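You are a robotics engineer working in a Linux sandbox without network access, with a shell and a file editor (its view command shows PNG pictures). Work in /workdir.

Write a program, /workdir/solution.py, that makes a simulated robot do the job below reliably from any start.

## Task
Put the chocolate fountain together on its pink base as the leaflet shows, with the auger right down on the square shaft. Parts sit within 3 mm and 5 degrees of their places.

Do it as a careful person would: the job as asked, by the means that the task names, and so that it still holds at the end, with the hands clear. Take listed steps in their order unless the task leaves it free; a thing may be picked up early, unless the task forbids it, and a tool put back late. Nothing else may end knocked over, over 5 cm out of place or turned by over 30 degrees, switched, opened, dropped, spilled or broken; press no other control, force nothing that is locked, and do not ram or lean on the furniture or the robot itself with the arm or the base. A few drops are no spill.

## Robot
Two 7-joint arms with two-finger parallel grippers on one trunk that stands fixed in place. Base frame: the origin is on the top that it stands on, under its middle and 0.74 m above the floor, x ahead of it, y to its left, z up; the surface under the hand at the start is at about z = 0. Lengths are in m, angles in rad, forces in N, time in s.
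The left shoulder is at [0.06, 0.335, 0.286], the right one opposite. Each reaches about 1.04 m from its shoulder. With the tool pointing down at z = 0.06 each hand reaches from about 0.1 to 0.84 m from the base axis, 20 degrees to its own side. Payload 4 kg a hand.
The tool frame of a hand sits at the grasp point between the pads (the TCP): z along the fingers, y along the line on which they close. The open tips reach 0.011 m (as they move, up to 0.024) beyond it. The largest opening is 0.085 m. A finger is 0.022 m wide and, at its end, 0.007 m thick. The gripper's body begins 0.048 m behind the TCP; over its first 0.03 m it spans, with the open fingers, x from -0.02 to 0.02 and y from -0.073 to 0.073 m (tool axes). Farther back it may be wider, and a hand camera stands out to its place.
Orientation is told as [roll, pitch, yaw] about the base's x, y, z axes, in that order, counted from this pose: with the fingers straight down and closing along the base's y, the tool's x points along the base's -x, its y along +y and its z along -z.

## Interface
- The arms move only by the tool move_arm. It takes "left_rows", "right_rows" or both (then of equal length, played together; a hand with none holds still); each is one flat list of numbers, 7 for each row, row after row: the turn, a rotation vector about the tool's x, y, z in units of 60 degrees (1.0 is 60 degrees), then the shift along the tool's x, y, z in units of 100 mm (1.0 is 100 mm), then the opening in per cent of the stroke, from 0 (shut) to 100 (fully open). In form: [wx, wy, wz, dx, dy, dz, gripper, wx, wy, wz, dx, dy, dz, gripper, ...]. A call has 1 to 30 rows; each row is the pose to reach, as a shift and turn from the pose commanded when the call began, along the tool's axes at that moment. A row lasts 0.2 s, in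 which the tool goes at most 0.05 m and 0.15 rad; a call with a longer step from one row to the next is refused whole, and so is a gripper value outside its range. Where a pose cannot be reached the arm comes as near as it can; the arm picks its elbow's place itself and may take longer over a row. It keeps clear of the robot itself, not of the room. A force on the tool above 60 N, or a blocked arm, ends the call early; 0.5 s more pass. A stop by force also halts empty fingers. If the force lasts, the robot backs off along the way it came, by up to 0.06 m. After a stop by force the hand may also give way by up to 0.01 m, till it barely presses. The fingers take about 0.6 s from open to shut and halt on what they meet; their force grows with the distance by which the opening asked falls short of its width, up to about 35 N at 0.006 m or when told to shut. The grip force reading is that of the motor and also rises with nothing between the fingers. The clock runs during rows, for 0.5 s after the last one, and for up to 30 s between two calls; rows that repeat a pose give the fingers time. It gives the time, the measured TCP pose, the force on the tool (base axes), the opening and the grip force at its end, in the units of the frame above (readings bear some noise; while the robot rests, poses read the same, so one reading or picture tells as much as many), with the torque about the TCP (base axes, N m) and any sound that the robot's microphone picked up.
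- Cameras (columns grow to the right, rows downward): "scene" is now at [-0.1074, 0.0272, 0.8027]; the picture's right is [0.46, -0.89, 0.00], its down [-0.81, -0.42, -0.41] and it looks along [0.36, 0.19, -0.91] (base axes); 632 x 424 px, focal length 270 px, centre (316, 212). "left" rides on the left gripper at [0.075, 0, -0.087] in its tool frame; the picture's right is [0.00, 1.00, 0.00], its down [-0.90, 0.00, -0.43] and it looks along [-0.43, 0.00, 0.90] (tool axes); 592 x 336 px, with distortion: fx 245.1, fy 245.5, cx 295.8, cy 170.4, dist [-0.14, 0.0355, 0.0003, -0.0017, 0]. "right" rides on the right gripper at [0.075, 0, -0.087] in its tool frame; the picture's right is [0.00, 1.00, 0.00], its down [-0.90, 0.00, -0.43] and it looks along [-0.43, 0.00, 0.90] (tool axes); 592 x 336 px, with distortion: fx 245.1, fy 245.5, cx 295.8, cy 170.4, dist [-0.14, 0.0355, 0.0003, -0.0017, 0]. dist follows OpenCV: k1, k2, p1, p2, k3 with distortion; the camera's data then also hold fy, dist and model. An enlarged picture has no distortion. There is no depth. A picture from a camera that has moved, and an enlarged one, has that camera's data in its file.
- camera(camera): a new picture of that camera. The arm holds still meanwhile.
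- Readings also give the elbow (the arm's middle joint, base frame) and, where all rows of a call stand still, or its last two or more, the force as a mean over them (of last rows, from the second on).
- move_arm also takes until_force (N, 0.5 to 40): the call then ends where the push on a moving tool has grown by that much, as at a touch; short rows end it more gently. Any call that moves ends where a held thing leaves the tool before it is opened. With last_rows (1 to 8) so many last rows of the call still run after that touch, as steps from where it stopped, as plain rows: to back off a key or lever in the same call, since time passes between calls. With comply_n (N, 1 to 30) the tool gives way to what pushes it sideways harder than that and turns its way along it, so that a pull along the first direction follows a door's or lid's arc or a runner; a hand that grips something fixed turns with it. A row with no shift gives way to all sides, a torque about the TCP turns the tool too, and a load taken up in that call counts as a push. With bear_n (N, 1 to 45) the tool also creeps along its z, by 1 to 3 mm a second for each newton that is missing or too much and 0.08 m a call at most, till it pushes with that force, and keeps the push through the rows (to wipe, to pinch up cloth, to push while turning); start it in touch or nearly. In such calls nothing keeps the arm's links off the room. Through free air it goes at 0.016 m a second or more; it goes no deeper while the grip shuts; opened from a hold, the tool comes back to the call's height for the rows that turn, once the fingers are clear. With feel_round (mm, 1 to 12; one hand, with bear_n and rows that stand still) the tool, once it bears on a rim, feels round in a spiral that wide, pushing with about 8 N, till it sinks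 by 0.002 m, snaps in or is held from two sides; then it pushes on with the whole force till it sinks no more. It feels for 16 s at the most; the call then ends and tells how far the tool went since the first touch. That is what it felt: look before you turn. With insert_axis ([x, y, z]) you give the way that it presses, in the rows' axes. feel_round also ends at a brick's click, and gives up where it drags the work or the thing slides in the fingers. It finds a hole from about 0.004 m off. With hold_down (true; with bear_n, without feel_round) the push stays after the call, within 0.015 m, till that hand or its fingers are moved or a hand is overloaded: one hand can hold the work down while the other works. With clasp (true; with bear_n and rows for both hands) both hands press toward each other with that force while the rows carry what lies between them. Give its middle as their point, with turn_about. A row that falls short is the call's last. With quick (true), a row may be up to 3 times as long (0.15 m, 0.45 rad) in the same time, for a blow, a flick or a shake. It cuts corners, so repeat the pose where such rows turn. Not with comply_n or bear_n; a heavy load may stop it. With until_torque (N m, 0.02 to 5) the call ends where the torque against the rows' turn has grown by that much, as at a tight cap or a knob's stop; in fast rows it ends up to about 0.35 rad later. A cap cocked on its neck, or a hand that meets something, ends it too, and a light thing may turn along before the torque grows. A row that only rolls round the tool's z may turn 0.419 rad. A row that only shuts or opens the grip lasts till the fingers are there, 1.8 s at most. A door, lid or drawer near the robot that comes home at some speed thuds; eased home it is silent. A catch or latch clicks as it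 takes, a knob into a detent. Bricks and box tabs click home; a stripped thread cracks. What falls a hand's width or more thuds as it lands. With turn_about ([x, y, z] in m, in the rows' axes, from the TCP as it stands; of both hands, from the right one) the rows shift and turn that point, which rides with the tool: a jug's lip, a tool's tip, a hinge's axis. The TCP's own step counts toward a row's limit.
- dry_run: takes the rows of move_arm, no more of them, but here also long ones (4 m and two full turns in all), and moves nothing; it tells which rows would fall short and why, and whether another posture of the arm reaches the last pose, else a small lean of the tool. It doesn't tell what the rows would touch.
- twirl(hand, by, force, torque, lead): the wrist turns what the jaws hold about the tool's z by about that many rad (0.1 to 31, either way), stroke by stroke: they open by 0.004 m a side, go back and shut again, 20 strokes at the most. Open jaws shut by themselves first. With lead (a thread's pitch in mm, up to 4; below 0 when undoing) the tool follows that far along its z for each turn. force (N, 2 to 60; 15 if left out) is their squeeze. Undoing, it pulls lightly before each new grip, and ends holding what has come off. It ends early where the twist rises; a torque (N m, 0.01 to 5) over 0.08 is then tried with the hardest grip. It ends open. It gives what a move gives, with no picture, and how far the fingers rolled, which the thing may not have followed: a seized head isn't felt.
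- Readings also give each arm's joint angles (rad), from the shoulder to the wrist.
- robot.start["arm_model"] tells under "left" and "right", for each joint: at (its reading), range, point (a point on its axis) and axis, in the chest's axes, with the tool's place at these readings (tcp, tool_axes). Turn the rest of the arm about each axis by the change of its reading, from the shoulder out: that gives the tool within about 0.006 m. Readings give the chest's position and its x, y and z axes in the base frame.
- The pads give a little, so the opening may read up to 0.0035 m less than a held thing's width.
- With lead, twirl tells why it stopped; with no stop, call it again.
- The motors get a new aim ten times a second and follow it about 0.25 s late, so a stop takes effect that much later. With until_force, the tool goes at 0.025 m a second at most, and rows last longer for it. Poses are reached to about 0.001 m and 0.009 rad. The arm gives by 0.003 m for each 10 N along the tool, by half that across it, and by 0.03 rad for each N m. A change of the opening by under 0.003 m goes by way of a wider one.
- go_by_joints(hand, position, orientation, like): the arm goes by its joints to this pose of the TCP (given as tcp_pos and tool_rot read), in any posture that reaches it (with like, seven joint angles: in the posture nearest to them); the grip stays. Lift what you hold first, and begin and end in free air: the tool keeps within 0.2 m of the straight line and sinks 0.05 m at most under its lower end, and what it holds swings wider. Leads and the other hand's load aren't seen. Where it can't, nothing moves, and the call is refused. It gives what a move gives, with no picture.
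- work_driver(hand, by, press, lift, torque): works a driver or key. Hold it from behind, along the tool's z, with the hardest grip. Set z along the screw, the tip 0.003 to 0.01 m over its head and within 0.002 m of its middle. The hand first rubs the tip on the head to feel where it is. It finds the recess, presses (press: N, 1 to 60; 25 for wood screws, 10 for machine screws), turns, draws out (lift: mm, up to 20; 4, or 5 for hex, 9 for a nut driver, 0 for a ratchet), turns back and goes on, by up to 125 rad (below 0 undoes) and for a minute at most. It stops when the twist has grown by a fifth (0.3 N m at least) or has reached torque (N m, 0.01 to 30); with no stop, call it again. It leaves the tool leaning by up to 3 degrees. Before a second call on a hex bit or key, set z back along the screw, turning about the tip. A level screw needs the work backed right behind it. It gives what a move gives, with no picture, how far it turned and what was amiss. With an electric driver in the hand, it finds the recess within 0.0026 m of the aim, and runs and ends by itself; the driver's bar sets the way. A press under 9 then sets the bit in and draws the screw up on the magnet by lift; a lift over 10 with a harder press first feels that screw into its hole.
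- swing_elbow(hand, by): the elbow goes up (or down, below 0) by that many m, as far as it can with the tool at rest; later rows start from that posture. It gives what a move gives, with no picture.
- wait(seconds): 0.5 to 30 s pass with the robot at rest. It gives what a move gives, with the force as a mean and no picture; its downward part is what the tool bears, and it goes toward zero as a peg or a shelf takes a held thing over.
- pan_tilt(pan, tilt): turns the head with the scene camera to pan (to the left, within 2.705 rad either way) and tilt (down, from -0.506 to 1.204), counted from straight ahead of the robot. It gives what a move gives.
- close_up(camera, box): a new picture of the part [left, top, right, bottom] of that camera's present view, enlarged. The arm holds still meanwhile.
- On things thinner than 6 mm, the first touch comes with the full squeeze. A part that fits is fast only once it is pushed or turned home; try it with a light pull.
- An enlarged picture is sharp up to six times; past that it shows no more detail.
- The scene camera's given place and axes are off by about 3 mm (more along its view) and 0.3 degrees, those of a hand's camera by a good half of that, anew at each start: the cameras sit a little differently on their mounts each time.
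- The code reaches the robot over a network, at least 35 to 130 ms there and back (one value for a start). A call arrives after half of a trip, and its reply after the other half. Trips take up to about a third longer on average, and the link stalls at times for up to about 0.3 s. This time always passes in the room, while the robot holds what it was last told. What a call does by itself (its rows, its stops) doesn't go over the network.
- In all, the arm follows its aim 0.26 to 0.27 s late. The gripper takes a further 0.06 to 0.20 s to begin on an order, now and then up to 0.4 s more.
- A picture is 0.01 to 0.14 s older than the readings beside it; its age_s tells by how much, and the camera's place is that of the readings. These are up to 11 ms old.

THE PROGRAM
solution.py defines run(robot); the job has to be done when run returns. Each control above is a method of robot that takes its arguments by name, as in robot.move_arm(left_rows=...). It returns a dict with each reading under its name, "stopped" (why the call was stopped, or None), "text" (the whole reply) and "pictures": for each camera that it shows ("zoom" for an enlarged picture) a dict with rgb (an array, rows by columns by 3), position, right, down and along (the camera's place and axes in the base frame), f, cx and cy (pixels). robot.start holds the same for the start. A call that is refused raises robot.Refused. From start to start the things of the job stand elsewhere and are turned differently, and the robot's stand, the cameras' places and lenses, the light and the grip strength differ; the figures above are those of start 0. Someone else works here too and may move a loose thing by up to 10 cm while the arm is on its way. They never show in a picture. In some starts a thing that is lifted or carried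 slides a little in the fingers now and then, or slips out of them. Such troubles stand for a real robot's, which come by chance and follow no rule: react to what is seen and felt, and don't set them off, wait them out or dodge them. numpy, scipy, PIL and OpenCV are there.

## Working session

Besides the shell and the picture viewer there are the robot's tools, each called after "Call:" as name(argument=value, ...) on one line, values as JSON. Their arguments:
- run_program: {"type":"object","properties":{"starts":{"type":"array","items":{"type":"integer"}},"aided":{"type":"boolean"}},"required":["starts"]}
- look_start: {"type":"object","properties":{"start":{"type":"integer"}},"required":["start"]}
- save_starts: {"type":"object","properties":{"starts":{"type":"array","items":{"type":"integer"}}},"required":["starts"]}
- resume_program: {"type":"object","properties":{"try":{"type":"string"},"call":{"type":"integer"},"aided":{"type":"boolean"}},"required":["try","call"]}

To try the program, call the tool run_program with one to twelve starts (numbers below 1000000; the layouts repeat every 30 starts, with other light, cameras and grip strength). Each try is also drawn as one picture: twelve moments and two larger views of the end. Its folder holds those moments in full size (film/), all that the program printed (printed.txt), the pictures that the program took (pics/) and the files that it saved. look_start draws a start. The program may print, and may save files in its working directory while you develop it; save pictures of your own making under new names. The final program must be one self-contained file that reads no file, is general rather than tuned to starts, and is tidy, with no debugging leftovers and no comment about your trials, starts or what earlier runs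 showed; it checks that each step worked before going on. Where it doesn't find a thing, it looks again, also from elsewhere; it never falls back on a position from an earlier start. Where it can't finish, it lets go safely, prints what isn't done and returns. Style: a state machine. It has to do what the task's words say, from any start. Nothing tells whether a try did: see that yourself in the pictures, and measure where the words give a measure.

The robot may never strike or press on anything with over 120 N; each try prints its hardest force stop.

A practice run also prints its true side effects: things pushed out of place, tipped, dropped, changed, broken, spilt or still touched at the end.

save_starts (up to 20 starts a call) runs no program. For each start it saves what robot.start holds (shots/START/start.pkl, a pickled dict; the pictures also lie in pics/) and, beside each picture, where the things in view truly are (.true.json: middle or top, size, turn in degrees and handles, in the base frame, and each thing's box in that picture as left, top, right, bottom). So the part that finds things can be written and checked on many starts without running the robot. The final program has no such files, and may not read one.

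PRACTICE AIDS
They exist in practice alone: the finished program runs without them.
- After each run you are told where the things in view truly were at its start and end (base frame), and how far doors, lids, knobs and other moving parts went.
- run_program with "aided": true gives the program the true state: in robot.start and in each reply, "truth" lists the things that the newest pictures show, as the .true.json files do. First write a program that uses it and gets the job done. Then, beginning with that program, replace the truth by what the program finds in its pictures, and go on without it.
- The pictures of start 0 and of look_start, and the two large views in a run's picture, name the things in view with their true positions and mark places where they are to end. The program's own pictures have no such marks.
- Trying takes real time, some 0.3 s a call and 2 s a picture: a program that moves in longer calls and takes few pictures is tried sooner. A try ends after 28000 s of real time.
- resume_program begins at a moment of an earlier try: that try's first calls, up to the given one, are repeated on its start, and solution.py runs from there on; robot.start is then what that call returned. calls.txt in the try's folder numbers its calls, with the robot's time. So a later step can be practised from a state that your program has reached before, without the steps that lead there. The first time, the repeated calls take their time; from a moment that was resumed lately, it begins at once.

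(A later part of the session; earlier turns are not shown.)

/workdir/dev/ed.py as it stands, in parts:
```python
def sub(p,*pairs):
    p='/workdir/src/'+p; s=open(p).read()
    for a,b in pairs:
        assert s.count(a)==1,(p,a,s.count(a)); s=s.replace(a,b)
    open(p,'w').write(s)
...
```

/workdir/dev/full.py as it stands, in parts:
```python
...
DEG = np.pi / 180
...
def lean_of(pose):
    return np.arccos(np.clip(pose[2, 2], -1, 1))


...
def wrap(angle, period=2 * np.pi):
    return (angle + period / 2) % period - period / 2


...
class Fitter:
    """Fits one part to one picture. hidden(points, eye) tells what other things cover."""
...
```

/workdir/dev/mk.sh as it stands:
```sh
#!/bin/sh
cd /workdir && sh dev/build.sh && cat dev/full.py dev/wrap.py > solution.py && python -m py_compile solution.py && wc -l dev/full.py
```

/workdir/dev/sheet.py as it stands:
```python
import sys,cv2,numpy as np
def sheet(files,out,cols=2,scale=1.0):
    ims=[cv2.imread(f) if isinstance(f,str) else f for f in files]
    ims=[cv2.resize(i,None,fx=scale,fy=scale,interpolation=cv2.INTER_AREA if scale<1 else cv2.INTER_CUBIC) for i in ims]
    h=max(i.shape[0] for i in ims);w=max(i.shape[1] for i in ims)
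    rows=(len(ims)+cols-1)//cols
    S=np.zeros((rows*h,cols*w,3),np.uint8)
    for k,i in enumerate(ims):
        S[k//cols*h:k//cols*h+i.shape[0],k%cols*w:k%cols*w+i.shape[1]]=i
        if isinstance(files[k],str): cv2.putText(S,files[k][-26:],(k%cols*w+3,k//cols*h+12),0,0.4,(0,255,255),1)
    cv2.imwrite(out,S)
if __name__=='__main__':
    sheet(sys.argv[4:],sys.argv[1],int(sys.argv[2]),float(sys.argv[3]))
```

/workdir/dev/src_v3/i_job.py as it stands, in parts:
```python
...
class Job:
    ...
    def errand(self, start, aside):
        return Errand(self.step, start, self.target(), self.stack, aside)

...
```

```bash
cd /workdir; cat src/i_job.py
```

```text
# ---------------------------------------------------------------- the job

PATIENCE = 12
ASIDES = np.vstack([np.zeros((2, 3))] + [polar(radius, np.arange(count) * 2 * np.pi / count, 0)
                                         for radius, count in ((0.0015, 6), (0.003, 10))])


class Job:
    """The state machine. A state is a method that does its share of the work and returns the next state."""

    def __init__(self, robot):
        self.rig, self.room = Rig(robot), Room()
        self.planner, self.eyes = Planner(self.rig, self.room), Eyes(self.rig, self.room)
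        self.done = self.searches = 0
        self.upset = self.holding = False
        self.calibrations = dict.fromkeys(HANDS, 3)
        self.hand = self.grasp = self.plan = self.gauged_by = None

    @property
    def step(self):
        return self.plan.errand.step

    @property
    def part(self):
        return self.step.part

    @property
    def stack(self):
        return PARTS[:self.done + 1]

    @property
    def missing(self):
        return [part for part in PARTS if part in self.room.lost]

    @property
    def anchor(self):
        """The part of the stack on which the next one is centred."""
        return {BASE: BASE, BASIN: BASIN, AUGER: BASIN, CROWN: CROWN}.get(self.stack[-1], TOWER)

    def target(self, part):
        return upright(*self.room.poses[self.anchor][:2, 3], SEATS[part] * MM)

    def sits(self, part, pose):
        return offset(self.target(part), frame(pose[:3, 3]))[0] < 0.0055 and lean_of(pose) < 5 * DEG

    def load(self):
        """The pose of the part in the hand."""
        return self.rig.tool(self.hand) @ np.linalg.inv(self.grasp)

    # ------------------------------------------------------------ moving and looking

    def go(self, hand, joints, *load):
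        self.gauged_by = None
        for _ in range(2):
            route = self.planner.route(hand, joints, *load)
            if route is not None and all(self.rig.swing(hand, posture) for posture in route[1:]):
                return True
        return False

    def park(self, *hands):
        for hand in hands:
            if abs(self.rig.joints(hand) - REST).max() > 0.1 and not self.go(hand, REST):
                self.rig.shift(hand, 0.1 * UP, 0.005, until_force=5)
                if not self.go(hand, REST):
                    raise GiveUp(f"the {hand} arm finds no way to its rest")

    def look_at(self, hand, part, ranges, earlier=()):
        """Brings a hand's camera to where it sees a part, turned well away from earlier views."""
        self.park(other(hand))
        pose = self.room.poses[part]
        joints, eyes, costs = self.planner.views(hand, carry(pose, UP * part.height * 0.7)[0], ranges)
        if earlier:
            costs -= 3 * np.min([abs(wrap(np.arctan2(*eyes[:, 1::-1, 0].T) - np.arctan2(*eye[1::-1, 0]))) for eye in earlier], 0)
        others = [thing for thing in self.room.poses if apart(self.room.poses[thing], pose) < 0.02]
        best = [index for index in np.argsort(costs)[:40]
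                if self.room.hides(carry(pose, part.skin), eyes[index, :3, 3], others).mean() < 0.15]
        return any(self.go(hand, joints[index]) for index in best[:3])

    def look_over(self, hand, centre, ranges, places, earlier=()):
        """Brings a hand's camera to where it sees most of some places round a centre, away from earlier eyes."""
        self.park(other(hand))
        joints, eyes, costs = self.planner.views(hand, centre, ranges, (0, 50))
        if earlier:
            costs -= 10 * np.min([np.linalg.norm(eyes[:, :2, 3] - eye[:2], axis=1) for eye in earlier], 0)
        best = np.argsort(costs)[:25]
        shares = [np.mean(~self.room.hides(places, eyes[index, :3, 3])) for index in best]
        return any(self.go(hand, joints[index]) for index in best[np.argsort(costs[best] - 5 * np.array(shares))][:3])

    def scan(self, camera, tiles):
        return self.eyes.scan(camera, tiles, self.missing, 0.55 if self.upset and self.searches < 3 else 0.0, self.upset)

    def pursue(self, leads):
        """Looks from three sides at the places to which the best leads point, and enters the parts that it finds."""
        for lead in sorted(leads, key=lambda lead: -lead.score)[:3 * len(self.missing)]:
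            part, hand, views = lead.part, HANDS[int(lead.centre[1] < 0)], []
            ring = lead.centre + polar(lead.reach + 0.6 * part.size, np.arange(12) * np.pi / 6, np.resize((-0.6, 0.6), 12) * part.size)
            for _ in range(3):
                if part in self.missing and self.look_over(hand, lead.centre, np.add((0.16, 0.24), lead.reach), ring,
                                                           [picture.eye for picture, _ in views]):
                    views.append((self.eyes.explain(self.rig.zoom(hand, ring), self.stack), self.eyes.blocker()))
            fit = len(views) > 1 and self.eyes.rummage(lead, views)
            if fit and fit.match > (0.42 if self.searches < 2 else 0.3):
                stands = lean_of(fit.pose) < 4 * DEG and fit.pose[2, 3] < 0.005
                self.room.enter(part, upright(*fit.pose[:2, 3], 0, yaw_of(fit.pose)) if stands else fit.pose)

    def lose(self, *parts):
        self.room.lost.update(parts)
        self.searches = 0
        return self.find

    def follow_stack(self):
        """Enters how far the head camera has seen the stack go since it last looked."""
        part, seen = self.stack[:2][-1], self.eyes.stack(self.stack)
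        if seen is not None and apart(self.room.poses[part], seen) > 0.004:
            self.eyes.move(self.stack, self.room.poses[part], seen)

    def centre(self, aside):
        """Moves the part level to the stack's axis, or a little aside of it."""
        for _ in range(3):
            way = (self.target(self.part)[:3, 3] + aside - self.load()[:3, 3]) * (1, 1, 0)
            if abs(way).max() < 0.6 * MM or not self.rig.shift(self.hand, way, 0.004, until_force=4):
                break

    def lower(self, height, aside, force=4):
        """Brings the part's foot straight down to a height, and tells whether it touched something before that."""
        drop = self.load()[2, 3] - height
        stages = int(np.ceil(drop / 0.034))
        for _ in range(stages):
            self.centre(aside)
            if not self.rig.shift(self.hand, -UP * drop / stages, 0.0012, until_force=force):
                return True
        return False

    def twist(self, angle):
        """Turns the auger under a light push till its socket drops on the shaft."""
        start = self.load()
        for _ in range(2):
            poses = self.load() @ upright(0, 0, 0, np.linspace(0, angle / 2, 26)[1:]) @ self.grasp
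            down = self.rig.tool(self.hand)[2, :3] * -1
            if not self.rig.play(self.hand, poses, bear_n=7, insert_axis=down.tolist(), until_torque=0.12):
                self.rig.follow(self.hand, [self.load() @ upright(0, 0, 0, -np.sign(angle) * 7 * DEG) @ self.grasp])
                break
            if self.load()[2, 3] < start[2, 3] - 0.006:
                break

    def check_hold(self):
        if self.rig.opening(self.hand) < self.step.width * MM - 0.007:
            raise Dropped

    def measure_hold(self, right):
        """Measures how the part sits in the fingers and, if asked, sets it upright."""
        self.check_hold()
        self.room.poses[self.part] = self.load()
        fit = self.eyes.held(self.hand, self.part, self.grasp)
        if fit.sound():
            self.grasp = np.linalg.inv(fit.pose) @ self.rig.tool(self.hand)
        if right and lean_of(self.load()) > 0.8 * DEG:
            self.rig.follow(self.hand, [stood_up(self.load()) @ self.grasp], 0.01)

    def touch_down(self):
        """Lowers the part till it bears on something."""
        height = carry(self.load(), self.part.skin)[:, 2].min()
        if self.rig.shift(self.hand, -UP * max(height - 0.015, 0), 0.005, until_force=4):
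            self.rig.shift(self.hand, -UP * (min(height, 0.015) + 0.01), 0.0012, until_force=2.5)

    def let_go(self, opening):
        self.rig.grip(self.hand, opening)
        self.holding = False
        self.rig.follow(self.hand, [backed(self.rig.tool(self.hand), HOVER)], 0.012)

    # ------------------------------------------------------------ states: finding

    def survey(self):
        """Parks the arms out of the head camera's way, and finds the table and the leaflet."""
        self.room.ends, self.room.far = (-0.4, 0.4), 0.7
        for hand in HANDS:
            tool = self.rig.tool(hand)
            self.rig.follow(hand, [shifted(tool, UP * max(0.36 - tool[2, 3], 0))], 0.04)
            span = self.rig.arms[hand].balls(self.rig.joints(hand), STROKE)[0][:, 1]
            self.room.ends = min(self.room.ends[0], span.min() - 0.06), max(self.room.ends[1], span.max() + 0.06)
        self.park(*HANDS)
        for pan, tilt in ((0, 1.1), (0.3, 1.0), (-0.3, 1.0), (0, 0.9)):
            picture = self.rig.turn_head(pan, tilt)
            table = find_table(picture)
            if table:
                self.room.ends, self.room.far = table
                self.room.leaflet = find_leaflet(picture, self.room)
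            if self.room.leaflet is not None:
                return self.find
        raise GiveUp("the table and the leaflet were not found")

    def find(self):
        """Looks for the missing parts with the head camera."""
        self.park(*HANDS)
        self.searches += 1
        if self.searches > 3:
            raise GiveUp("not found: " + ", ".join(part.name for part in self.missing))
        for part in self.missing:
            self.room.poses.pop(part, None)
        leads = self.scan("scene", self.eyes.tiles())
        if self.upset and BASE in self.room.poses:
            heights = (SEATS[BASIN] * MM, 0.22 if TOWER in self.stack else 0.1)
            leads += [Lead(0.45, part, self.room.poses[BASE][:3, 3] + UP * np.mean(heights), 0.1, heights) for part in self.missing]
        self.pursue(leads)
        return self.search if self.missing else self.prepare

    def search(self):
        """Looks for the missing parts with the hands' cameras, where the head camera does not see."""
        places = self.eyes.free_places((-1, -1), (1, 1), 0.02)
        unseen = places[~self.eyes.sees(self.rig.view("scene"), places)] if self.searches < 3 else places
        for _ in range(14):
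            if not self.missing or len(unseen) < 3:
                break
            centre = unseen[(np.linalg.norm(unseen[:, None] - unseen, axis=-1) < 0.12).sum(1).argmax()]
            near = np.linalg.norm(unseen - centre, axis=1) < 0.2
            hand = HANDS[int(centre[1] < 0)]
            if self.look_over(hand, centre, (0.33, 0.5), unseen[near]):
                near &= self.eyes.sees(self.rig.view(hand), unseen)
                leads = self.scan(hand, [self.eyes.free_places(centre[:2] - 0.2, centre[:2] + 0.2, 0.003)])
                self.pursue([lead for lead in leads if lead.score > 0.42])
            unseen = unseen[~near & (np.linalg.norm(unseen - centre, axis=1) > 0.03)]
        self.upset |= bool(self.missing)
        return self.find if self.missing else self.prepare

    def calibrate(self):
        """Looks at the base from all round, to learn how a hand's camera sits."""
        hand, fits = max(HANDS, key=self.calibrations.get), []
        self.calibrations[hand] -= 1
        for ranges in ((0.22, 0.28), (0.14, 0.18)) * 2:
            if self.look_at(hand, BASE, ranges, [fit.picture.pose for fit in fits]):
                fits.append(self.eyes.standing(hand, BASE, self.room.poses[BASE], 0.012))
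                if not fits[-1]:
                    return self.lose(BASE)
        if len(fits) > 2:
            pose, misfit = self.eyes.calibrate(hand, fits)
            if misfit < 0.5 * MM:
                if not self.rig.mounts["scene"].any():
                    self.eyes.shift_scene((pose - self.room.poses[BASE])[:3, 3])
                self.room.poses[BASE] = pose
                self.calibrations[hand], self.gauged_by = 0, hand
        return self.prepare

    # ------------------------------------------------------------ states: fetching

    def errands(self):
        """What may be done next, in order of choice. What lies on the stack or has fallen over is first stood on the table."""
        poses = self.room.poses
        strays = [step for step in STEPS[self.done:] if step.part.middle(poses[step.part])[2] > 0.05 + step.part.stature(poses[step.part][:3, :3])]
        step = max(strays, key=lambda stray: stray.part.middle(poses[stray.part])[2], default=STEPS[self.done])
        errand = Errand(step, poses[step.part], self.target(step.part), self.stack, False)
        if lean_of(errand.start) > 40 * DEG:
            ways = [replace(step, fingertip=height, width=width) for height, width in step.waists]
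        else:
            ways = [replace(step, tilts=(0, 0, step.tilts[2]))]
        asides = [[replace(errand, aside=True, step=replace(way, slack=slack)) for way in ways] for slack in (24, 9)]
        return [[errand]] * (not strays and lean_of(errand.start) < 5 * DEG) + asides

    def prepare(self):
        """Chooses errand, hand and grasp."""
        if any(self.calibrations.values()):
            return self.calibrate
        while self.done < len(STEPS) and self.sits(PARTS[self.done + 1], self.room.poses[PARTS[self.done + 1]]):
            self.done += 1
        if self.done == len(STEPS):
            return self.finish
        gone = self.eyes.gone([part for part in PARTS[self.done + bool(self.done):] if lean_of(self.room.poses[part]) < DEG])
        if gone:
            return self.lose(*gone)
        for errands in self.errands():
            for count in (600, 2000):
                plans = [self.planner.fetch(hand, errand, count) for hand in HANDS for errand in errands]
                plans = [plan for plan in plans if np.isfinite(plan.cost)]
                if plans:
                    self.plan = min(plans, key=lambda plan: plan.cost + 0.5 * (plan.hand != self.gauged_by))
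                    self.hand = self.plan.hand
                    return self.approach if self.plan.errand.aside else self.gauge
        return self.prepare

    def gauge(self):
        """Measures the stack with the hand that is to put the next part on."""
        if self.gauged_by != self.hand:
            self.look_at(self.hand, self.anchor, (0.14, 0.22))
        fit = self.eyes.standing(self.hand, self.anchor, self.room.poses[self.anchor], 0.005)
        if not fit:
            self.park(self.hand)
            self.follow_stack()
            return self.prepare
        self.room.poses[self.anchor] = fit.pose
        return self.approach

    def approach(self):
        """Brings the open fingers round the part, looking at it on the way."""
        part, hand, self.grasp = self.part, self.hand, self.plan.grasp
        self.park(other(hand))
        self.rig.grip(hand, self.step.spread)
        if not self.go(hand, self.plan.joints):
            return self.prepare
        for distance in (0.035, 0.0):
            before = self.room.poses[part]
            if lean_of(before) < DEG and before[2, 3] < 0.01:
                fit = self.eyes.standing(hand, part, before, 0.012 if distance else 0.003)
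            else:
                fit = self.eyes.lying(hand, part, before)
            if not fit:
                self.rig.follow(hand, [backed(before @ self.grasp, HOVER)])
                return self.lose(part)
            spin = yaw_of(np.linalg.inv(fit.pose) @ before)
            self.grasp = upright(0, 0, 0, spin - wrap(spin, part.period) if part is BASIN else spin) @ self.grasp
            self.room.poses[part] = fit.pose
            tool = fit.pose @ self.grasp
            if distance:
                self.rig.follow(hand, [backed(tool, HOVER - 0.01)])
            self.rig.follow(hand, [backed(tool, distance)], 0.005, until_force=4)
            if offset(self.rig.tool(hand), backed(tool, distance))[0] > 0.004:
                self.rig.follow(hand, [backed(tool, HOVER)])
                return self.prepare
        return self.take

    def take(self):
        """Shuts the fingers, and checks by their opening that they hold the part."""
        seen = np.linalg.inv(self.rig.tool(self.hand)) @ self.room.poses[self.part]
        self.grasp = np.linalg.inv(shifted(seen, (0, -carry(seen, UP * self.step.fingertip * MM)[0, 1], 0)))
        if not self.plan.errand.aside:
            self.follow_stack()
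        self.rig.grip(self.hand, 0)
        if abs(self.rig.opening(self.hand) - self.step.width * MM) > 0.005:
            self.let_go(self.step.spread)
            return self.lose(self.part)
        self.holding = True
        return self.remove if self.plan.errand.aside else self.bring

    # ------------------------------------------------------------ states: putting on

    def bring(self):
        """Carries the part to above the stack."""
        self.plan.errand.seat = self.target(self.part)
        flight = self.planner.delivery(self.hand, self.plan.errand, self.grasp)
        if flight is None or not self.rig.follow(self.hand, flight @ self.grasp, 0.02):
            self.plan.lift = 0.05 * UP
            return self.remove
        return self.align

    def align(self):
        """Sets the part upright over the stack, wherever that and the part in the fingers have got to."""
        self.measure_hold(True)
        self.follow_stack()
        return self.insert

    def insert(self):
        """Lowers the part by touch. Where it catches, it is lifted a little and tried a little aside."""
        seat, home = self.step.seat * MM, yaw_of(self.load())
        self.lower(self.step.entry * MM + OVER / 2, np.zeros(3))
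        for aside in ASIDES:
            touched = self.lower(seat - 0.008, aside)
            if self.part is AUGER and self.load()[2, 3] > seat + 0.005:
                self.twist(TWIST if abs(wrap(yaw_of(self.load()) - home)) < TWIST / 2 else -TWIST)
                touched = self.lower(seat - 0.008, aside, 6)
            self.check_hold()
            if not touched:
                break
            if self.load()[2, 3] < seat + 0.005:
                return self.release
            self.rig.shift(self.hand, 0.004 * UP, 0.004)
        self.plan.lift = UP * (self.step.entry * MM + 0.03 - self.load()[2, 3])
        return self.remove

    def release(self):
        self.room.poses[self.part] = stood_up(self.load())
        self.room.poses[self.part][2, 3] = self.step.seat * MM
        self.let_go(self.rig.opening(self.hand) + 0.016)
        self.gauged_by = self.hand
        return self.verify

    def verify(self):
        """Checks that the part has stayed in its seat, from a second place if the first leaves doubt."""
        for again in (False, True):
            if again:
                self.look_at(self.hand, self.part, (0.16, 0.24))
            fit = self.eyes.standing(self.hand, self.part, self.room.poses[self.part], 0.003)
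            if fit and self.sits(self.part, fit.pose) and abs(fit.rise) < 0.005:
                self.room.poses[self.part] = fit.pose
                return self.prepare
        self.upset = True
        return self.lose(self.part)

    # ------------------------------------------------------------ states: putting right

    def remove(self):
        """Lifts the part out and carries it to above a free place on the table."""
        if self.rig.shift(self.hand, self.plan.lift, 0.005, until_force=12):
            self.measure_hold(False)
            errand = replace(self.plan.errand, start=self.load())
            if any(self.go(self.hand, joints, (self.part,), self.grasp) for joints in self.planner.landing(self.hand, errand, self.grasp)):
                return self.set_down
        self.touch_down()
        return self.recover

    def set_down(self):
        """Stands the part on the table, or lets it tip on to its foot or its side."""
        self.measure_hold(lean_of(self.load()) < 5 * DEG or not self.step.steady)
        self.touch_down()
        self.room.poses[self.part] = pose = self.load()
        self.let_go(self.step.spread)
        fit = lean_of(pose) < 5 * DEG and self.eyes.standing(self.hand, self.part, upright(*pose[:2, 3]), 0.008)
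        if not fit:
            self.upset = True
            return self.lose(self.part)
        self.room.poses[self.part] = fit.pose
        return self.prepare

    def recover(self):
        """The part is out of the fingers, and may have knocked others: draws back and sees what is still in place."""
        self.upset = True
        self.room.lost.add(self.part)
        self.room.poses.pop(self.part, None)
        self.let_go(self.step.spread)
        self.rig.shift(self.hand, UP * max(0.25 - self.rig.tool(self.hand)[2, 3], 0), 0.005, until_force=5)
        self.park(*HANDS)
        self.follow_stack()
        if self.stack[-1] is AUGER and not self.eyes.standing("scene", AUGER, self.room.poses[AUGER], 0.003):
            self.done -= 1
            self.room.lost.add(AUGER)
        standing = [part for part in PARTS[self.done + 1:] if part not in self.room.lost and lean_of(self.room.poses[part]) < DEG]
        return self.lose(*self.eyes.gone(standing))

    def finish(self):
        self.park(*HANDS)
        print("The fountain is together.")

    def abandon(self, reason):
        """Says what is not done, lets go of what it holds, and draws the arms back."""
        print(f"Stopped: {reason}. Not put on: {', '.join(part.name for part in PARTS[self.done + 1:]) or 'nothing'}.")
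        with suppress(GiveUp, Dropped, self.rig.robot.Refused):
            if self.holding:
                self.touch_down()
                self.let_go(self.step.spread)
            self.park(*HANDS)


def run(robot):
    job, visits = Job(robot), Counter()
    state = job.survey
    while state:
        visits[state, job.done] += 1
        try:
            if visits[state, job.done] > PATIENCE:
                raise GiveUp(f"no progress at '{state.__name__}'")
            state = state()
        except Dropped:
            state = job.recover
        except (GiveUp, robot.Refused) as reason:
            state = job.abandon(reason)
```

```bash
cd /workdir; cat dev/wrap.py dev/inj.py dev/show.py dev/ed.py
```

```text
# ================= development wrapper
import pickle,time,traceback
np.set_printoptions(precision=2,suppress=True,linewidth=200)
_NAMES={'fountain base':BASE,'fountain basin':BASIN,'fountain auger':AUGER,'fountain tower':TOWER,'large fountain tier':LARGE,'middle fountain tier':MIDDLE,'small fountain tier':SMALL,'fountain crown':CROWN,'auger stabiliser':STABILISER}
_L=open('log.txt','w'); _T={}; _PICS=[]; _S=dict(calls=0,pics=0,job=None,state='',t0=time.process_time(),last=None)
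def log(*a): print(*a,file=_L,flush=True)
def _p(T): return f"{T[:3,3]*1000} y{yaw_of(T)/DEG:.0f} l{lean_of(T)/DEG:.1f}"
def _tr(part):
    t=_T.get(part); return '' if t is None else f"T{[round(v*1000) for v in t['centre']]} z{t['foot_top_z'][0]*1000:.0f} y{t['yaw']:.0f} l{t['tilt']}"
_call=Rig.call
def _c(s,control,**k):
    _S['calls']+=1
    try: r=_call(s,control,**k)
    except Dropped: log(f"   #{_S['calls']} !! REAL DROP",_S['job'].part.name,_S['state'],_p(_S['job'].load())); _S['real']=_S.get('real',0)+1; raise
    except Exception as e: log('   REFUSED',control,str(e)[:200]); raise
    if r.get('pictures'): _S['pics']+=1; _S['last']=r['pictures'].get('zoom') or list(r['pictures'].values())[0]
    for t in r.get('truth') or []:
        if t['name'] in _NAMES:
            p=_NAMES[t['name']]; o=_T.get(p); j=_S['job']
            if o and np.linalg.norm(np.subtract(o['centre'],t['centre']))>.003 and (p is not STEPS[min(j.done,7)].part or _S['state'] in('approach','prepare','gauge','find','calibrate')): log('   !! MOVED',p.name,o['centre'],'->',t['centre'],t['tilt'])
            _T[p]=t
    if control in('move_arm','go_by_joints') and (r['stopped'] or VERBOSE and _S['state'] in VERBOSE or 'short' in r['text'] or 'sound' in r['text'] or 'thud' in r['text']):
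        h=k.get('hand') or ('left' if 'left_rows' in k else 'right'); j=_S['job']
        extra=[l for l in r['text'].split('\n') if not l.startswith(('left','right','time','chest','head'))]
        log(f"   #{_S['calls']} {control} {h} t{r['time']:.0f} F{s.force(h)} M{np.array(r[h+'_torque'])} o{s.opening(h)*1000:.1f}",_p(j.load()) if j.grasp is not None and h==j.hand else '',str(extra).replace("the force on the tool changed by as much as was asked; the commanded pose now lies on the row's line, as far along as the tool got",'TOUCH')[:260] if extra else '')
    return r
Rig.call=_c
_pi=Picture.__init__
def _pk(s,d,m): _pi(s,d,m); s.data=d; s.m=np.array(m)
Picture.__init__=_pk
def _keep(tag,part,fit,**more):
    d=fit.picture.data; j=_S['job']
    _PICS.append(dict(tag=tag,state=_S['state'],call=_S['calls'],part=part.name,pose=fit.pose,match=fit.match,mount=fit.picture.m,truth=_T.get(part),jpg=cv2.imencode('.png',d['rgb'])[1],data={k:v for k,v in d.items() if k!='rgb'},now={k:v for k,v in j.rig.now.items() if k not in('pictures','truth','text')},room={p.name:T for p,T in j.room.poses.items()},leaflet=j.room.leaflet,**more))
_ft=Eyes.fitter
def _f(s,camera,part,pose,reach):
    f=_ft(s,camera,part,pose,reach); _S['fitter']=(camera,part,pose); return f
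Eyes.fitter=_f
def _hook(name):
    fn=getattr(Eyes,name)
    def w(s,*a,**k):
        fits=[]; rf=Fitter.refine
        def spy(f,*b,**c): fits.append((f.part,rf(f,*b,**c))); return fits[-1][1]
        Fitter.refine=spy
        try: o=fn(s,*a,**k)
        finally: Fitter.refine=rf
        if fits:
            part,f=fits[-1][0],(o if isinstance(o,Fit) else max((x[1] for x in fits),key=lambda x:x.match))
            _keep(name,part,f,camera=a[0],args=[x for x in a if isinstance(x,(np.ndarray,float))])
            log(f"   [{len(_PICS)-1}] {name} {a[0]} {part.name} {'' if o is not None else 'NONE '}m{f.match:.2f} c{f.cover:.2f} r{f.rib_match:.2f} dz{f.rise*1000:.1f}",_p(o if isinstance(o,np.ndarray) else f.pose),_tr(part))
        return o
    setattr(Eyes,name,w)
for _n in ('standing','held','shaft','seated','lying'):
    if hasattr(Eyes,_n): _hook(_n)
_rum=Eyes.rummage
def _rm(s,lead,views):
    f=_rum(s,lead,views); ks=[]
    for pic,_ in views: _keep('rummage',lead.part,replace(f,picture=pic),lead=(lead.centre,lead.reach,lead.heights),camera=HANDS[int(lead.centre[1]<0)]); ks.append(len(_PICS)-1)
    log(f"   {ks} rummage {lead.part.name} lead {lead.score:.2f} {lead.centre*1000} m{f.match:.2f} c{f.cover:.2f} mid {lead.part.middle(f.pose)*1000} l{lean_of(f.pose)/DEG:.0f}",_tr(lead.part)); return f
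Eyes.rummage=_rm
_scn=Eyes.scan
def _sc(s,camera,tiles,parts,*a):
    o=_scn(s,camera,tiles,parts,*a); log('   scan',camera,'left:',[p.name for p in parts if p not in s.room.poses],[f'{l.part.name} {l.score:.2f} {l.centre*1000}' for l in o]); return o
Eyes.scan=_sc
_cal=Eyes.calibrate
def _cl(s,camera,fits):
    o=_cal(s,camera,fits); log('   cal',camera,len(fits),s.rig.mounts[camera]*1000,_p(o[0]),f'misfit {o[1]*1000:.2f}'); return o
Eyes.calibrate=_cl
VERBOSE=('insert','take','set_down')
def _state(name):
    fn=getattr(Job,name)
    def w(s,*a):
        _S['job']=s; _S['state']=name; part=STEPS[min(s.done,7)].part
        if name=='abandon': log('   GIVEUP',repr(a[0]),traceback.format_exc()[-600:])
        log(f"#{_S['calls']} t{s.rig.now['time']:.0f} cpu{time.process_time()-_S['t0']:.0f} {name} {part.name} {s.hand}")
        _SN[_S['calls']]=(name,_dump(s))
        o=fn(s,*a)
        if name=='prepare' and o.__name__ in('gauge','approach'): log(f"   plan {s.part.name} {'ASIDE' if s.plan.errand.aside else ''} at{s.step.fingertip:.0f} slack{s.step.slack} {s.plan.hand} cost {s.plan.cost:.2f} tilt {180-lean_of(s.plan.grasp)/DEG:.0f}")
        if name in('bring','remove'): log('   nominal',_p(s.load()),'mid',s.step.part.middle(s.load())*1000,_tr(s.step.part),f'o{s.rig.opening(s.hand)*1000:.1f}')
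        if name=='bring' and SNAP: s.rig.picture(s.hand)
        return o
    w.__name__=name; setattr(Job,name,w)
SNAP=False; _SN={}
import io
class _P(pickle.Pickler):
    def persistent_id(s,o): return o.name if isinstance(o,Part) else ('obj',type(o).__name__,dict(o.__dict__)) if isinstance(o,(Plan,Errand,Step)) else None
def _dump(j):
    b=io.BytesIO(); _P(b).dump(dict(job={k:v for k,v in j.__dict__.items() if k not in('rig','room','planner','eyes')},room=j.room.__dict__,grips=j.rig.grips,mounts=j.rig.mounts,scene={k:v for k,v in j.rig.wholes['scene'].items() if k!='rgb'})); return b.getvalue()
_src=[n for n in Job.__dict__]
for _n in _src[_src.index('survey'):]:
    if callable(getattr(Job,_n)) and not _n.startswith('_') and _n not in('errands',): _state(_n)
_run=run
def run(robot):
    try: _run(robot)
    except Exception: log(traceback.format_exc()); print('CRASH',traceback.format_exc().strip().split('\n')[-1][:150])
    j=_S['job']; print('done',j.done,'real',_S.get('real',0),'inj',_S.get('inj',0))
    log('END',_S['calls'],'calls',_S['pics'],'pics cpu',time.process_time()-_S['t0'])
    pickle.dump(dict(pics=_PICS,snaps=_SN,start={k:v for k,v in robot.start.items()}),open('log.pkl','wb'))


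# ================= drop injection
_POS={0: [0.402, 0.513, 0.335], 1: [0.459, 0.292, 0.271], 2: [0.462, 0.444, 0.296], 3: [0.519, 0.367, 0.317], 4: [0.543, -0.03, 0.288], 5: [0.459, -0.026, 0.37], 6: [0.461, 0.288, 0.308], 7: [0.429, 0.166, 0.334], 8: [0.373, 0.569, 0.333], 9: [0.368, 0.078, 0.346], 10: [0.456, 0.06, 0.362], 11: [0.399, 0.23, 0.304], 12: [0.541, 0.053, 0.308], 13: [0.456, 0.063, 0.37], 14: [0.396, 0.233, 0.354], 15: [0.49, 0.383, 0.31], 16: [0.455, 0.549, 0.331], 17: [0.41, 0.209, 0.275], 18: [0.458, -0.043, 0.37], 19: [0.448, 0.105, 0.286]}
_rows=Rig.rows; _S['open']=None; _DROPS=[]
def _rw(s,hand,poses):
    o=_rows(s,hand,poses)
    if _S['open'] is not None:
        t=np.reshape(o[hand+'_rows'],(-1,7)); t[_S['open']:,6]=min(100,(s.opening(hand)+.03)/STROKE*100); o={hand+'_rows':t.ravel().tolist()}
    return o
Rig.rows=_rw
def inject(job,tools,share):
    rig,hand=job.rig,job.hand; rows=[rig.tool(hand)]
    for pose in tools:
        d,a=offset(rows[-1],pose); n=max(1,int(np.ceil(max(d/.02,a/.12)))); rows+=list(blend(rows[-1],pose,np.arange(1,n+1)/n))
    rows=rows[1:]; k=max(3,min(len(rows)-1,int(share*len(rows)))); first=max(0,k-8)
    if first: rig.play(hand,rows[:first])
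    _S['open']=k-first
    try: rig.play(hand,(rows+[rows[-1]]*3)[first:k+3])
    finally: _S['open']=None
    rig.grips[hand]=min(100,rig.opening(hand)/STROKE*100)
    log('   INJECT',job.step.part.name,k,len(rows),_p(rows[k]@np.linalg.inv(job.grasp)))
    return rows[k]@np.linalg.inv(job.grasp)

_bring=Job.bring
def bring(s):
    st=min(_POS,key=lambda k:np.linalg.norm(np.subtract(_POS[k],s.rig.robot.start['left_tcp_pos'])))
    todo=_S.setdefault('todo',list(_INJ.get(st,())))
    if not todo or todo[0][0]!=s.done: return _bring(s)
    _,share=todo.pop(0); _S['inj']=_S.get('inj',0)+1
    F=s.planner.delivery(s.hand,s.plan.errand,s.grasp); inject(s,F@s.grasp,share); raise Dropped
Job.bring=bring
from vlib import *
L=loadlog(sys.argv[1]); show(L,[int(v) for v in sys.argv[4:]],int(sys.argv[2]),cols=int(sys.argv[3]))
def sub(p,*pairs):
    p='/workdir/src/'+p; s=open(p).read()
    for a,b in pairs:
        assert s.count(a)==1,(p,a,s.count(a)); s=s.replace(a,b)
    open(p,'w').write(s)
def cut(p,a,b,new=''):
    p='/workdir/src/'+p; s=open(p).read(); i=s.index(a); j=s.index(b,i) if b else len(s); open(p,'w').write(s[:i]+new+s[j:])
```

```bash
cd /workdir; python - <<'E'
p='dev/wrap.py'; s=open(p).read()
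old=s[s.index("        fits=[]; rf=Fitter.refine"):s.index("        if fits:\n")]
new='''        global tumbled
        fits=[]; rf=Fitter.standing; tb=tumbled
        def spy(f,*b,**c): fits.append((f.part,rf(f,*b,**c))); return fits[-1][1]
        def spy2(f,*b,**c): fits.append((f[0].part,tb(f,*b,**c))); return fits[-1][1]
        Fitter.standing=spy; tumbled=spy2
        try: o=fn(s,*a,**k)
        finally: Fitter.standing=rf; tumbled=tb
'''
s=s.replace(old,new)
s=s.replace("""{'' if o is not None else 'NONE '}m{f.match:.2f}""","""{'' if o is not None else 'NONE '}{'SLIDESEARCH ' if name=='held' and len(fits)>1 else ''}m{f.match:.2f}""")
open(p,'w').write(s)
E
sh dev/mk.sh; cat dev/vlib.py | head -60
```

```text
1955 dev/full.py
import sys,pickle,time,json,glob
sys.path.insert(0,'/workdir/dev')
from full import *
from sheet import sheet
np.set_printoptions(precision=3,suppress=True,linewidth=170)
NAMES={'fountain base':BASE,'fountain basin':BASIN,'fountain auger':AUGER,'fountain tower':TOWER,'large fountain tier':LARGE,'middle fountain tier':MIDDLE,'small fountain tier':SMALL,'fountain crown':CROWN,'auger stabiliser':STABILISER}
def nothing(p,e): return np.zeros(len(p),bool)
def tpose(t): return upright(t['centre'][0],t['centre'][1],0,t['yaw']*DEG)
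def draw(pic,part,pose,S=2,size=None,step=1.5*MM,fit=None,dots=True,gamma=1):
    pts,ways,rib=part.edges(carry(np.linalg.inv(pose),pic.eye[None])[0],step)
    px=pic.project(carry(pose,pts))
    lo=px.min(0)-8; hi=px.max(0)+8
    if size: S=size/(hi-lo).max()
    M=np.array([[S,0,-lo[0]*S],[0,S,-lo[1]*S]])
    im=cv2.warpAffine(np.ascontiguousarray(pic.rgb[:,:,::-1]),M,tuple(((hi-lo)*S).astype(int).tolist()),flags=cv2.INTER_CUBIC)
    if gamma!=1: im=(255*(im/255.)**(1/gamma)).astype(np.uint8)
    if dots:
        for p,r in zip((px-lo)*S,rib): cv2.circle(im,tuple((p*16).astype(int).tolist()),10,(0,255,255) if r else (0,0,255),-1,cv2.LINE_AA,4)
    return im
def label(im,s,y=12):
    cv2.putText(im,s,(3,y),0,.42,(0,0,0),3); cv2.putText(im,s,(3,y),0,.42,(255,255,255),1); return im
_init=Picture.__init__
def _keep(s,d,m): _init(s,d,m); s.rgb=d['rgb']
Picture.__init__=_keep
def layout(s):
    T={}
    for c in ('left','right','scene'):
        for t in json.load(open(f'/workdir/shots/{s}/pics/000_{c}.true.json'))['things']:
            if t['centre'][0]<.8: T[t['name']]=t
    return T
def emulate(L,box):
    W=L['whole']; l,t,r,b=box; k=632/(r-l); H=round((b-t)*k); out=np.zeros((H,632,3),np.uint8)
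    for T in L['tiles']:
        m=T['f']/W['f']; s=k/m; rgb=T['rgb']
        if s<.9: rgb=cv2.GaussianBlur(rgb,(0,0),.55/s)
        ox=(W['cx']-l)*k-T['cx']*s+(s-1)/2; oy=(W['cy']-t)*k-T['cy']*s+(s-1)/2
        M=np.array([[s,0,ox],[0,s,oy]]); im=cv2.warpAffine(rgb,M,(632,H),borderMode=cv2.BORDER_REPLICATE)
        mask=cv2.warpAffine(np.ones(rgb.shape[:2],np.uint8)*255,M,(632,H))>60; out[mask]=im[mask]
    return dict(W,rgb=out,f=W['f']*k,cx=(W['cx']-l)*k,cy=(W['cy']-t)*k)
class Replay:
    def __init__(s,L): s.L=L; s.start=dict(L['now'],arm_model=L['start']['arm_model'],pictures=dict(L['start']['pictures'],scene=L['whole'])); s.n=0
    def close_up(s,camera,box): s.n+=1; return {'pictures':{'zoom':emulate(s.L,box)}}
    def camera(s,camera): return {'pictures':{'scene':s.L['whole']}}
BYNAME={p.name:p for p in PARTS}
def loadlog(d):
    L=pickle.load(open(d if d.endswith('pkl') else glob.glob(f'/workdir/runs/{d}/log.pkl')[0],'rb')); return L
def pic_of(e):
    return Picture(dict(e['data'],rgb=cv2.imdecode(e['jpg'],1)),e['mount'])
class Still:
    def __init__(s,L,e): s.start=dict(L['start'],**e['now']); s.e=e
    def close_up(s,camera,box): return {'pictures':{'zoom':dict(s.e['data'],rgb=cv2.imdecode(s.e['jpg'],1))}}
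def eyes_of(L,e):
    r=Still(L,e); now=r.start; r.start=L['start']; rig=Rig(r); rig.now.update(now); rig.mounts[e['camera']]=e['mount']
    room=Room(); room.leaflet=e['leaflet']; room.poses={BYNAME[n]:T for n,T in e['room'].items()}; return Eyes(rig,room)
def show(L,ks,size=400,out='/workdir/pics/a.png',cols=3,dots=True):
    ims=[]
    for k in ks:
        e=L['pics'][k]; ims.append(label(draw(pic_of(e),BYNAME[e['part']],e['pose'],size=size,gamma=1.3,dots=dots),f"{k} {e['tag']} {e['part']} {e['match']:.2f}"))
    sheet(ims,out,cols)
```

Call:
run_program(starts=[8], aided=true)

```text
start 8: the program ran to its end; ended at 139 s after 57 calls; force stops 0; side effects: none; picture: runs/025_start8/film.png
truly, at the start (base frame, m): fountain base middle [0.263, 0.202, 0.042], turned -90.0 degrees; fountain basin middle [0.321, 0.433, 0.018], turned -175.0 degrees; fountain tower middle [0.126, 0.628, 0.078], turned 126.0 degrees; large fountain tier middle [0.057, 0.174, 0.018], turned -110.0 degrees; middle fountain tier middle [0.199, -0.105, 0.016], turned -79.0 degrees; small fountain tier middle [0.453, -0.141, 0.015], turned -128.0 degrees; fountain crown middle [0.403, 0.253, 0.014], turned -5.0 degrees; auger stabiliser middle [0.278, 0.005, 0.017], turned -156.0 degrees; leaflet middle [0.567, 0.246, 0.133], turned -92.0 degrees
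truly, at the end (base frame, m): fountain base middle [0.263, 0.202, 0.042], turned -90.0 degrees; fountain basin middle [0.321, 0.433, 0.018], turned -175.0 degrees; fountain auger middle [0.17, 0.556, 0.083], turned -120.0 degrees; large fountain tier middle [0.057, 0.174, 0.018], turned -110.0 degrees; middle fountain tier middle [0.199, -0.105, 0.016], turned -79.0 degrees; fountain crown middle [0.403, 0.253, 0.014], turned -5.0 degrees; auger stabiliser middle [0.278, 0.005, 0.017], turned -156.0 degrees; leaflet middle [0.567, 0.246, 0.133], turned -92.0 degrees
CRASH TypeError: can't multiply sequence by non-int of type 'numpy.bool'
done 0 real 0 inj 0
```

```bash
cd /workdir; cut -c1-220 runs/025_start8/log.txt
```

```text
#0 t0 cpu0 survey basin None
#8 t21 cpu2 find basin None
   [0] standing scene middle tier m0.78 c1.00 r0.00 dz1.5 [ 199.19 -106.57    0.03] y-49 l0.0 T[199, -105, 16] z0 y-79 l0
   [1] standing scene small tier m0.73 c1.00 r0.00 dz1.3 [ 453.46 -142.85    0.04] y152 l0.0 T[453, -141, 15] z0 y-128 l0
   [2] standing scene large tier m0.71 c1.00 r0.00 dz3.6 [ 56.74 171.83   0.08] y-152 l0.0 T[57, 174, 18] z0 y-110 l0
   [3] standing scene crown m0.56 c1.00 r0.00 dz0.3 [403.09 251.61   0.01] y129 l0.0 T[403, 253, 14] z0 y-5 l0
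   [4] standing scene stabiliser m0.66 c1.00 r0.73 dz-0.1 [278.04   3.37  -0.  ] y144 l0.0 T[278, 5, 17] z0 y-156 l0
   [5] standing scene basin m0.78 c1.00 r0.45 dz2.8 [320.18 431.64   0.09] y-174 l0.0 T[321, 433, 18] z0 y-175 l0
   [6] standing scene base m0.73 c1.00 r0.48 dz-0.7 [262.85 200.39  -0.02] y-89 l0.0 T[263, 202, 42] z0 y-90 l0
   [7] standing scene auger NONE m0.21 c0.93 r0.20 dz0.0 [ 11.08 183.45   0.  ] y169 l0.0 T[170, 556, 83] z0 y-120 l0
   [8] standing scene auger NONE m0.17 c0.95 r0.17 dz0.0 [  12.89 -312.34    0.01] y146 l0.0 T[170, 556, 83] z0 y-120 l0
   [9] standing scene auger NONE m0.17 c0.96 r0.16 dz0.0 [  4.98 166.73  -0.01] y94 l0.0 T[170, 556, 83] z0 y-120 l0
   [10] standing scene auger NONE m0.16 c0.97 r0.17 dz0.0 [ 153.11 -121.73   -0.02] y-174 l0.0 T[170, 556, 83] z0 y-120 l0
   [11] standing scene auger NONE m0.11 c0.88 r0.07 dz0.0 [ 19.68 313.93  -0.  ] y-83 l0.0 T[170, 556, 83] z0 y-120 l0
   [12] standing scene auger NONE m0.11 c1.00 r0.12 dz0.0 [319.05 342.03  -0.  ] y20 l0.0 T[170, 556, 83] z0 y-120 l0
   [13] standing scene auger NONE m0.12 c1.00 r0.11 dz0.0 [162.22 -64.23   0.02] y-22 l0.0 T[170, 556, 83] z0 y-120 l0
   [14] standing scene auger NONE m0.13 c0.97 r0.13 dz0.0 [337.11 359.54  -0.03] y63 l0.0 T[170, 556, 83] z0 y-120 l0
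   [15] standing scene auger NONE m0.08 c0.91 r0.07 dz0.0 [483.85 420.73   0.02] y88 l0.0 T[170, 556, 83] z0 y-120 l0
   [16] standing scene auger NONE m0.12 c0.97 r0.12 dz0.0 [336.95 359.81  -0.  ] y24 l0.0 T[170, 556, 83] z0 y-120 l0
   scan scene left: ['auger', 'tower'] []
#31 t21 cpu30 search basin None
   [17] standing left auger m0.57 c1.00 r0.66 dz0.1 [170.95 556.25   0.  ] y-132 l0.0 T[170, 556, 83] z0 y-120 l0
   [18] standing left tower m0.54 c1.00 r0.23 dz-1.5 [125.48 628.78  -0.05] y15 l0.0 T[126, 628, 78] z0 y126 l0
   scan left left: [] []
#36 t57 cpu34 prepare basin None
#36 t57 cpu34 calibrate basin None
   [19] standing left base m0.74 c1.00 r0.53 dz-0.5 [263.81 201.05  -0.03] y-1 l0.0 T[263, 202, 42] z0 y-90 l0
   [20] standing left base m0.94 c1.00 r0.39 dz-0.1 [262.14 200.81  -0.02] y-2 l0.0 T[263, 202, 42] z0 y-90 l0
   [21] standing left base m0.80 c1.00 r0.68 dz-0.9 [263.23 199.46  -0.04] y-90 l0.0 T[263, 202, 42] z0 y-90 l0
   [22] standing left base m0.94 c1.00 r0.36 dz-0.1 [263.04 201.78  -0.02] y-90 l0.0 T[263, 202, 42] z0 y-90 l0
   cal left 4 [ 0.03  0.66  0.01 -1.77  2.11 -4.01] [263.03 200.83   0.  ] y-1 l0.0 misfit 0.23
#44 t93 cpu39 prepare basin None
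#44 t93 cpu39 calibrate basin None
   [23] standing right base m0.79 c1.00 r0.49 dz1.9 [262.97 201.33   0.04] y-1 l0.0 T[263, 202, 42] z0 y-90 l0
   [24] standing right base m0.92 c0.96 r0.45 dz2.1 [262.47 202.48   0.04] y-3 l0.0 T[263, 202, 42] z0 y-90 l0
   [25] standing right base m0.80 c1.00 r0.51 dz1.2 [263.81 200.99   0.03] y2 l0.0 T[263, 202, 42] z0 y-90 l0
   [26] standing right base m0.91 c1.00 r0.41 dz1.8 [261.79 201.08   0.04] y1 l0.0 T[263, 202, 42] z0 y-90 l0
   cal right 4 [-0.77 -1.36  1.62 -2.25  0.51 -0.8 ] [263.06 201.36   0.  ] y-1 l0.0 misfit 0.28
#56 t138 cpu44 prepare basin None
Traceback (most recent call last):
  File "solution.py", line 2052, in run
    try: _run(robot)
         ~~~~^^^^^^^
  File "solution.py", line 1951, in run
    state = state()
  File "solution.py", line 2035, in w
    o=fn(s,*a)
  File "solution.py", line 1772, in prepare
    for errands in self.errands():
                   ~~~~~~~~~~~~^^
  File "solution.py", line 1759, in errands
    return [[errand]] * (not strays and lean_of(errand.start) < 5 * DEG) + asides
           ~~~~~~~~~~~^~~~~~~~~~~~~~~~~~~~~~~~~~~~~~~~~~~~~~~~~~~~~~~~~~
TypeError: can't multiply sequence by non-int of type 'numpy.bool'

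END 57 calls 36 pics cpu 44.00352217
```

```bash
cd /workdir/dev; python - <<'E'
from ed import sub
sub('i_job.py',("        return [[errand]] * (not strays and lean_of(errand.start) < 5 * DEG) + asides","        return asides if strays or lean_of(errand.start) > 5 * DEG else [[errand]] + asides"))
E
cd ..; sh dev/mk.sh
```

```text
1955 dev/full.py
```

Call:
run_program(starts=[8], aided=true)

```text
start 8: the program ran to its end; ended at 1402 s after 586 calls; force stops 0; side effects: none; picture: runs/026_start8/film.png
truly, at the start (base frame, m): fountain base middle [0.263, 0.202, 0.042], turned -90.0 degrees; fountain basin middle [0.321, 0.433, 0.018], turned -175.0 degrees; fountain tower middle [0.126, 0.628, 0.078], turned 126.0 degrees; large fountain tier middle [0.057, 0.174, 0.018], turned -110.0 degrees; middle fountain tier middle [0.199, -0.105, 0.016], turned -79.0 degrees; small fountain tier middle [0.453, -0.141, 0.015], turned -128.0 degrees; fountain crown middle [0.403, 0.253, 0.014], turned -5.0 degrees; auger stabiliser middle [0.278, 0.005, 0.017], turned -156.0 degrees; leaflet middle [0.567, 0.246, 0.133], turned -92.0 degrees
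truly, at the end (base frame, m): fountain base middle [0.263, 0.202, 0.042], turned -90.0 degrees; fountain basin middle [0.264, 0.202, 0.074], turned -123.0 degrees; fountain auger middle [0.264, 0.202, 0.152], turned -177.0 degrees; fountain tower middle [0.264, 0.201, 0.138], turned 52.0 degrees; large fountain tier middle [0.265, 0.201, 0.118], turned -7.0 degrees; middle fountain tier middle [0.264, 0.201, 0.154], turned -52.0 degrees; small fountain tier middle [0.264, 0.2, 0.187], turned -92.0 degrees; fountain crown middle [0.265, 0.201, 0.219], turned -34.0 degrees; auger stabiliser middle [0.265, 0.201, 0.235], turned -93.0 degrees
The fountain is together.
done 8 real 0 inj 0
```

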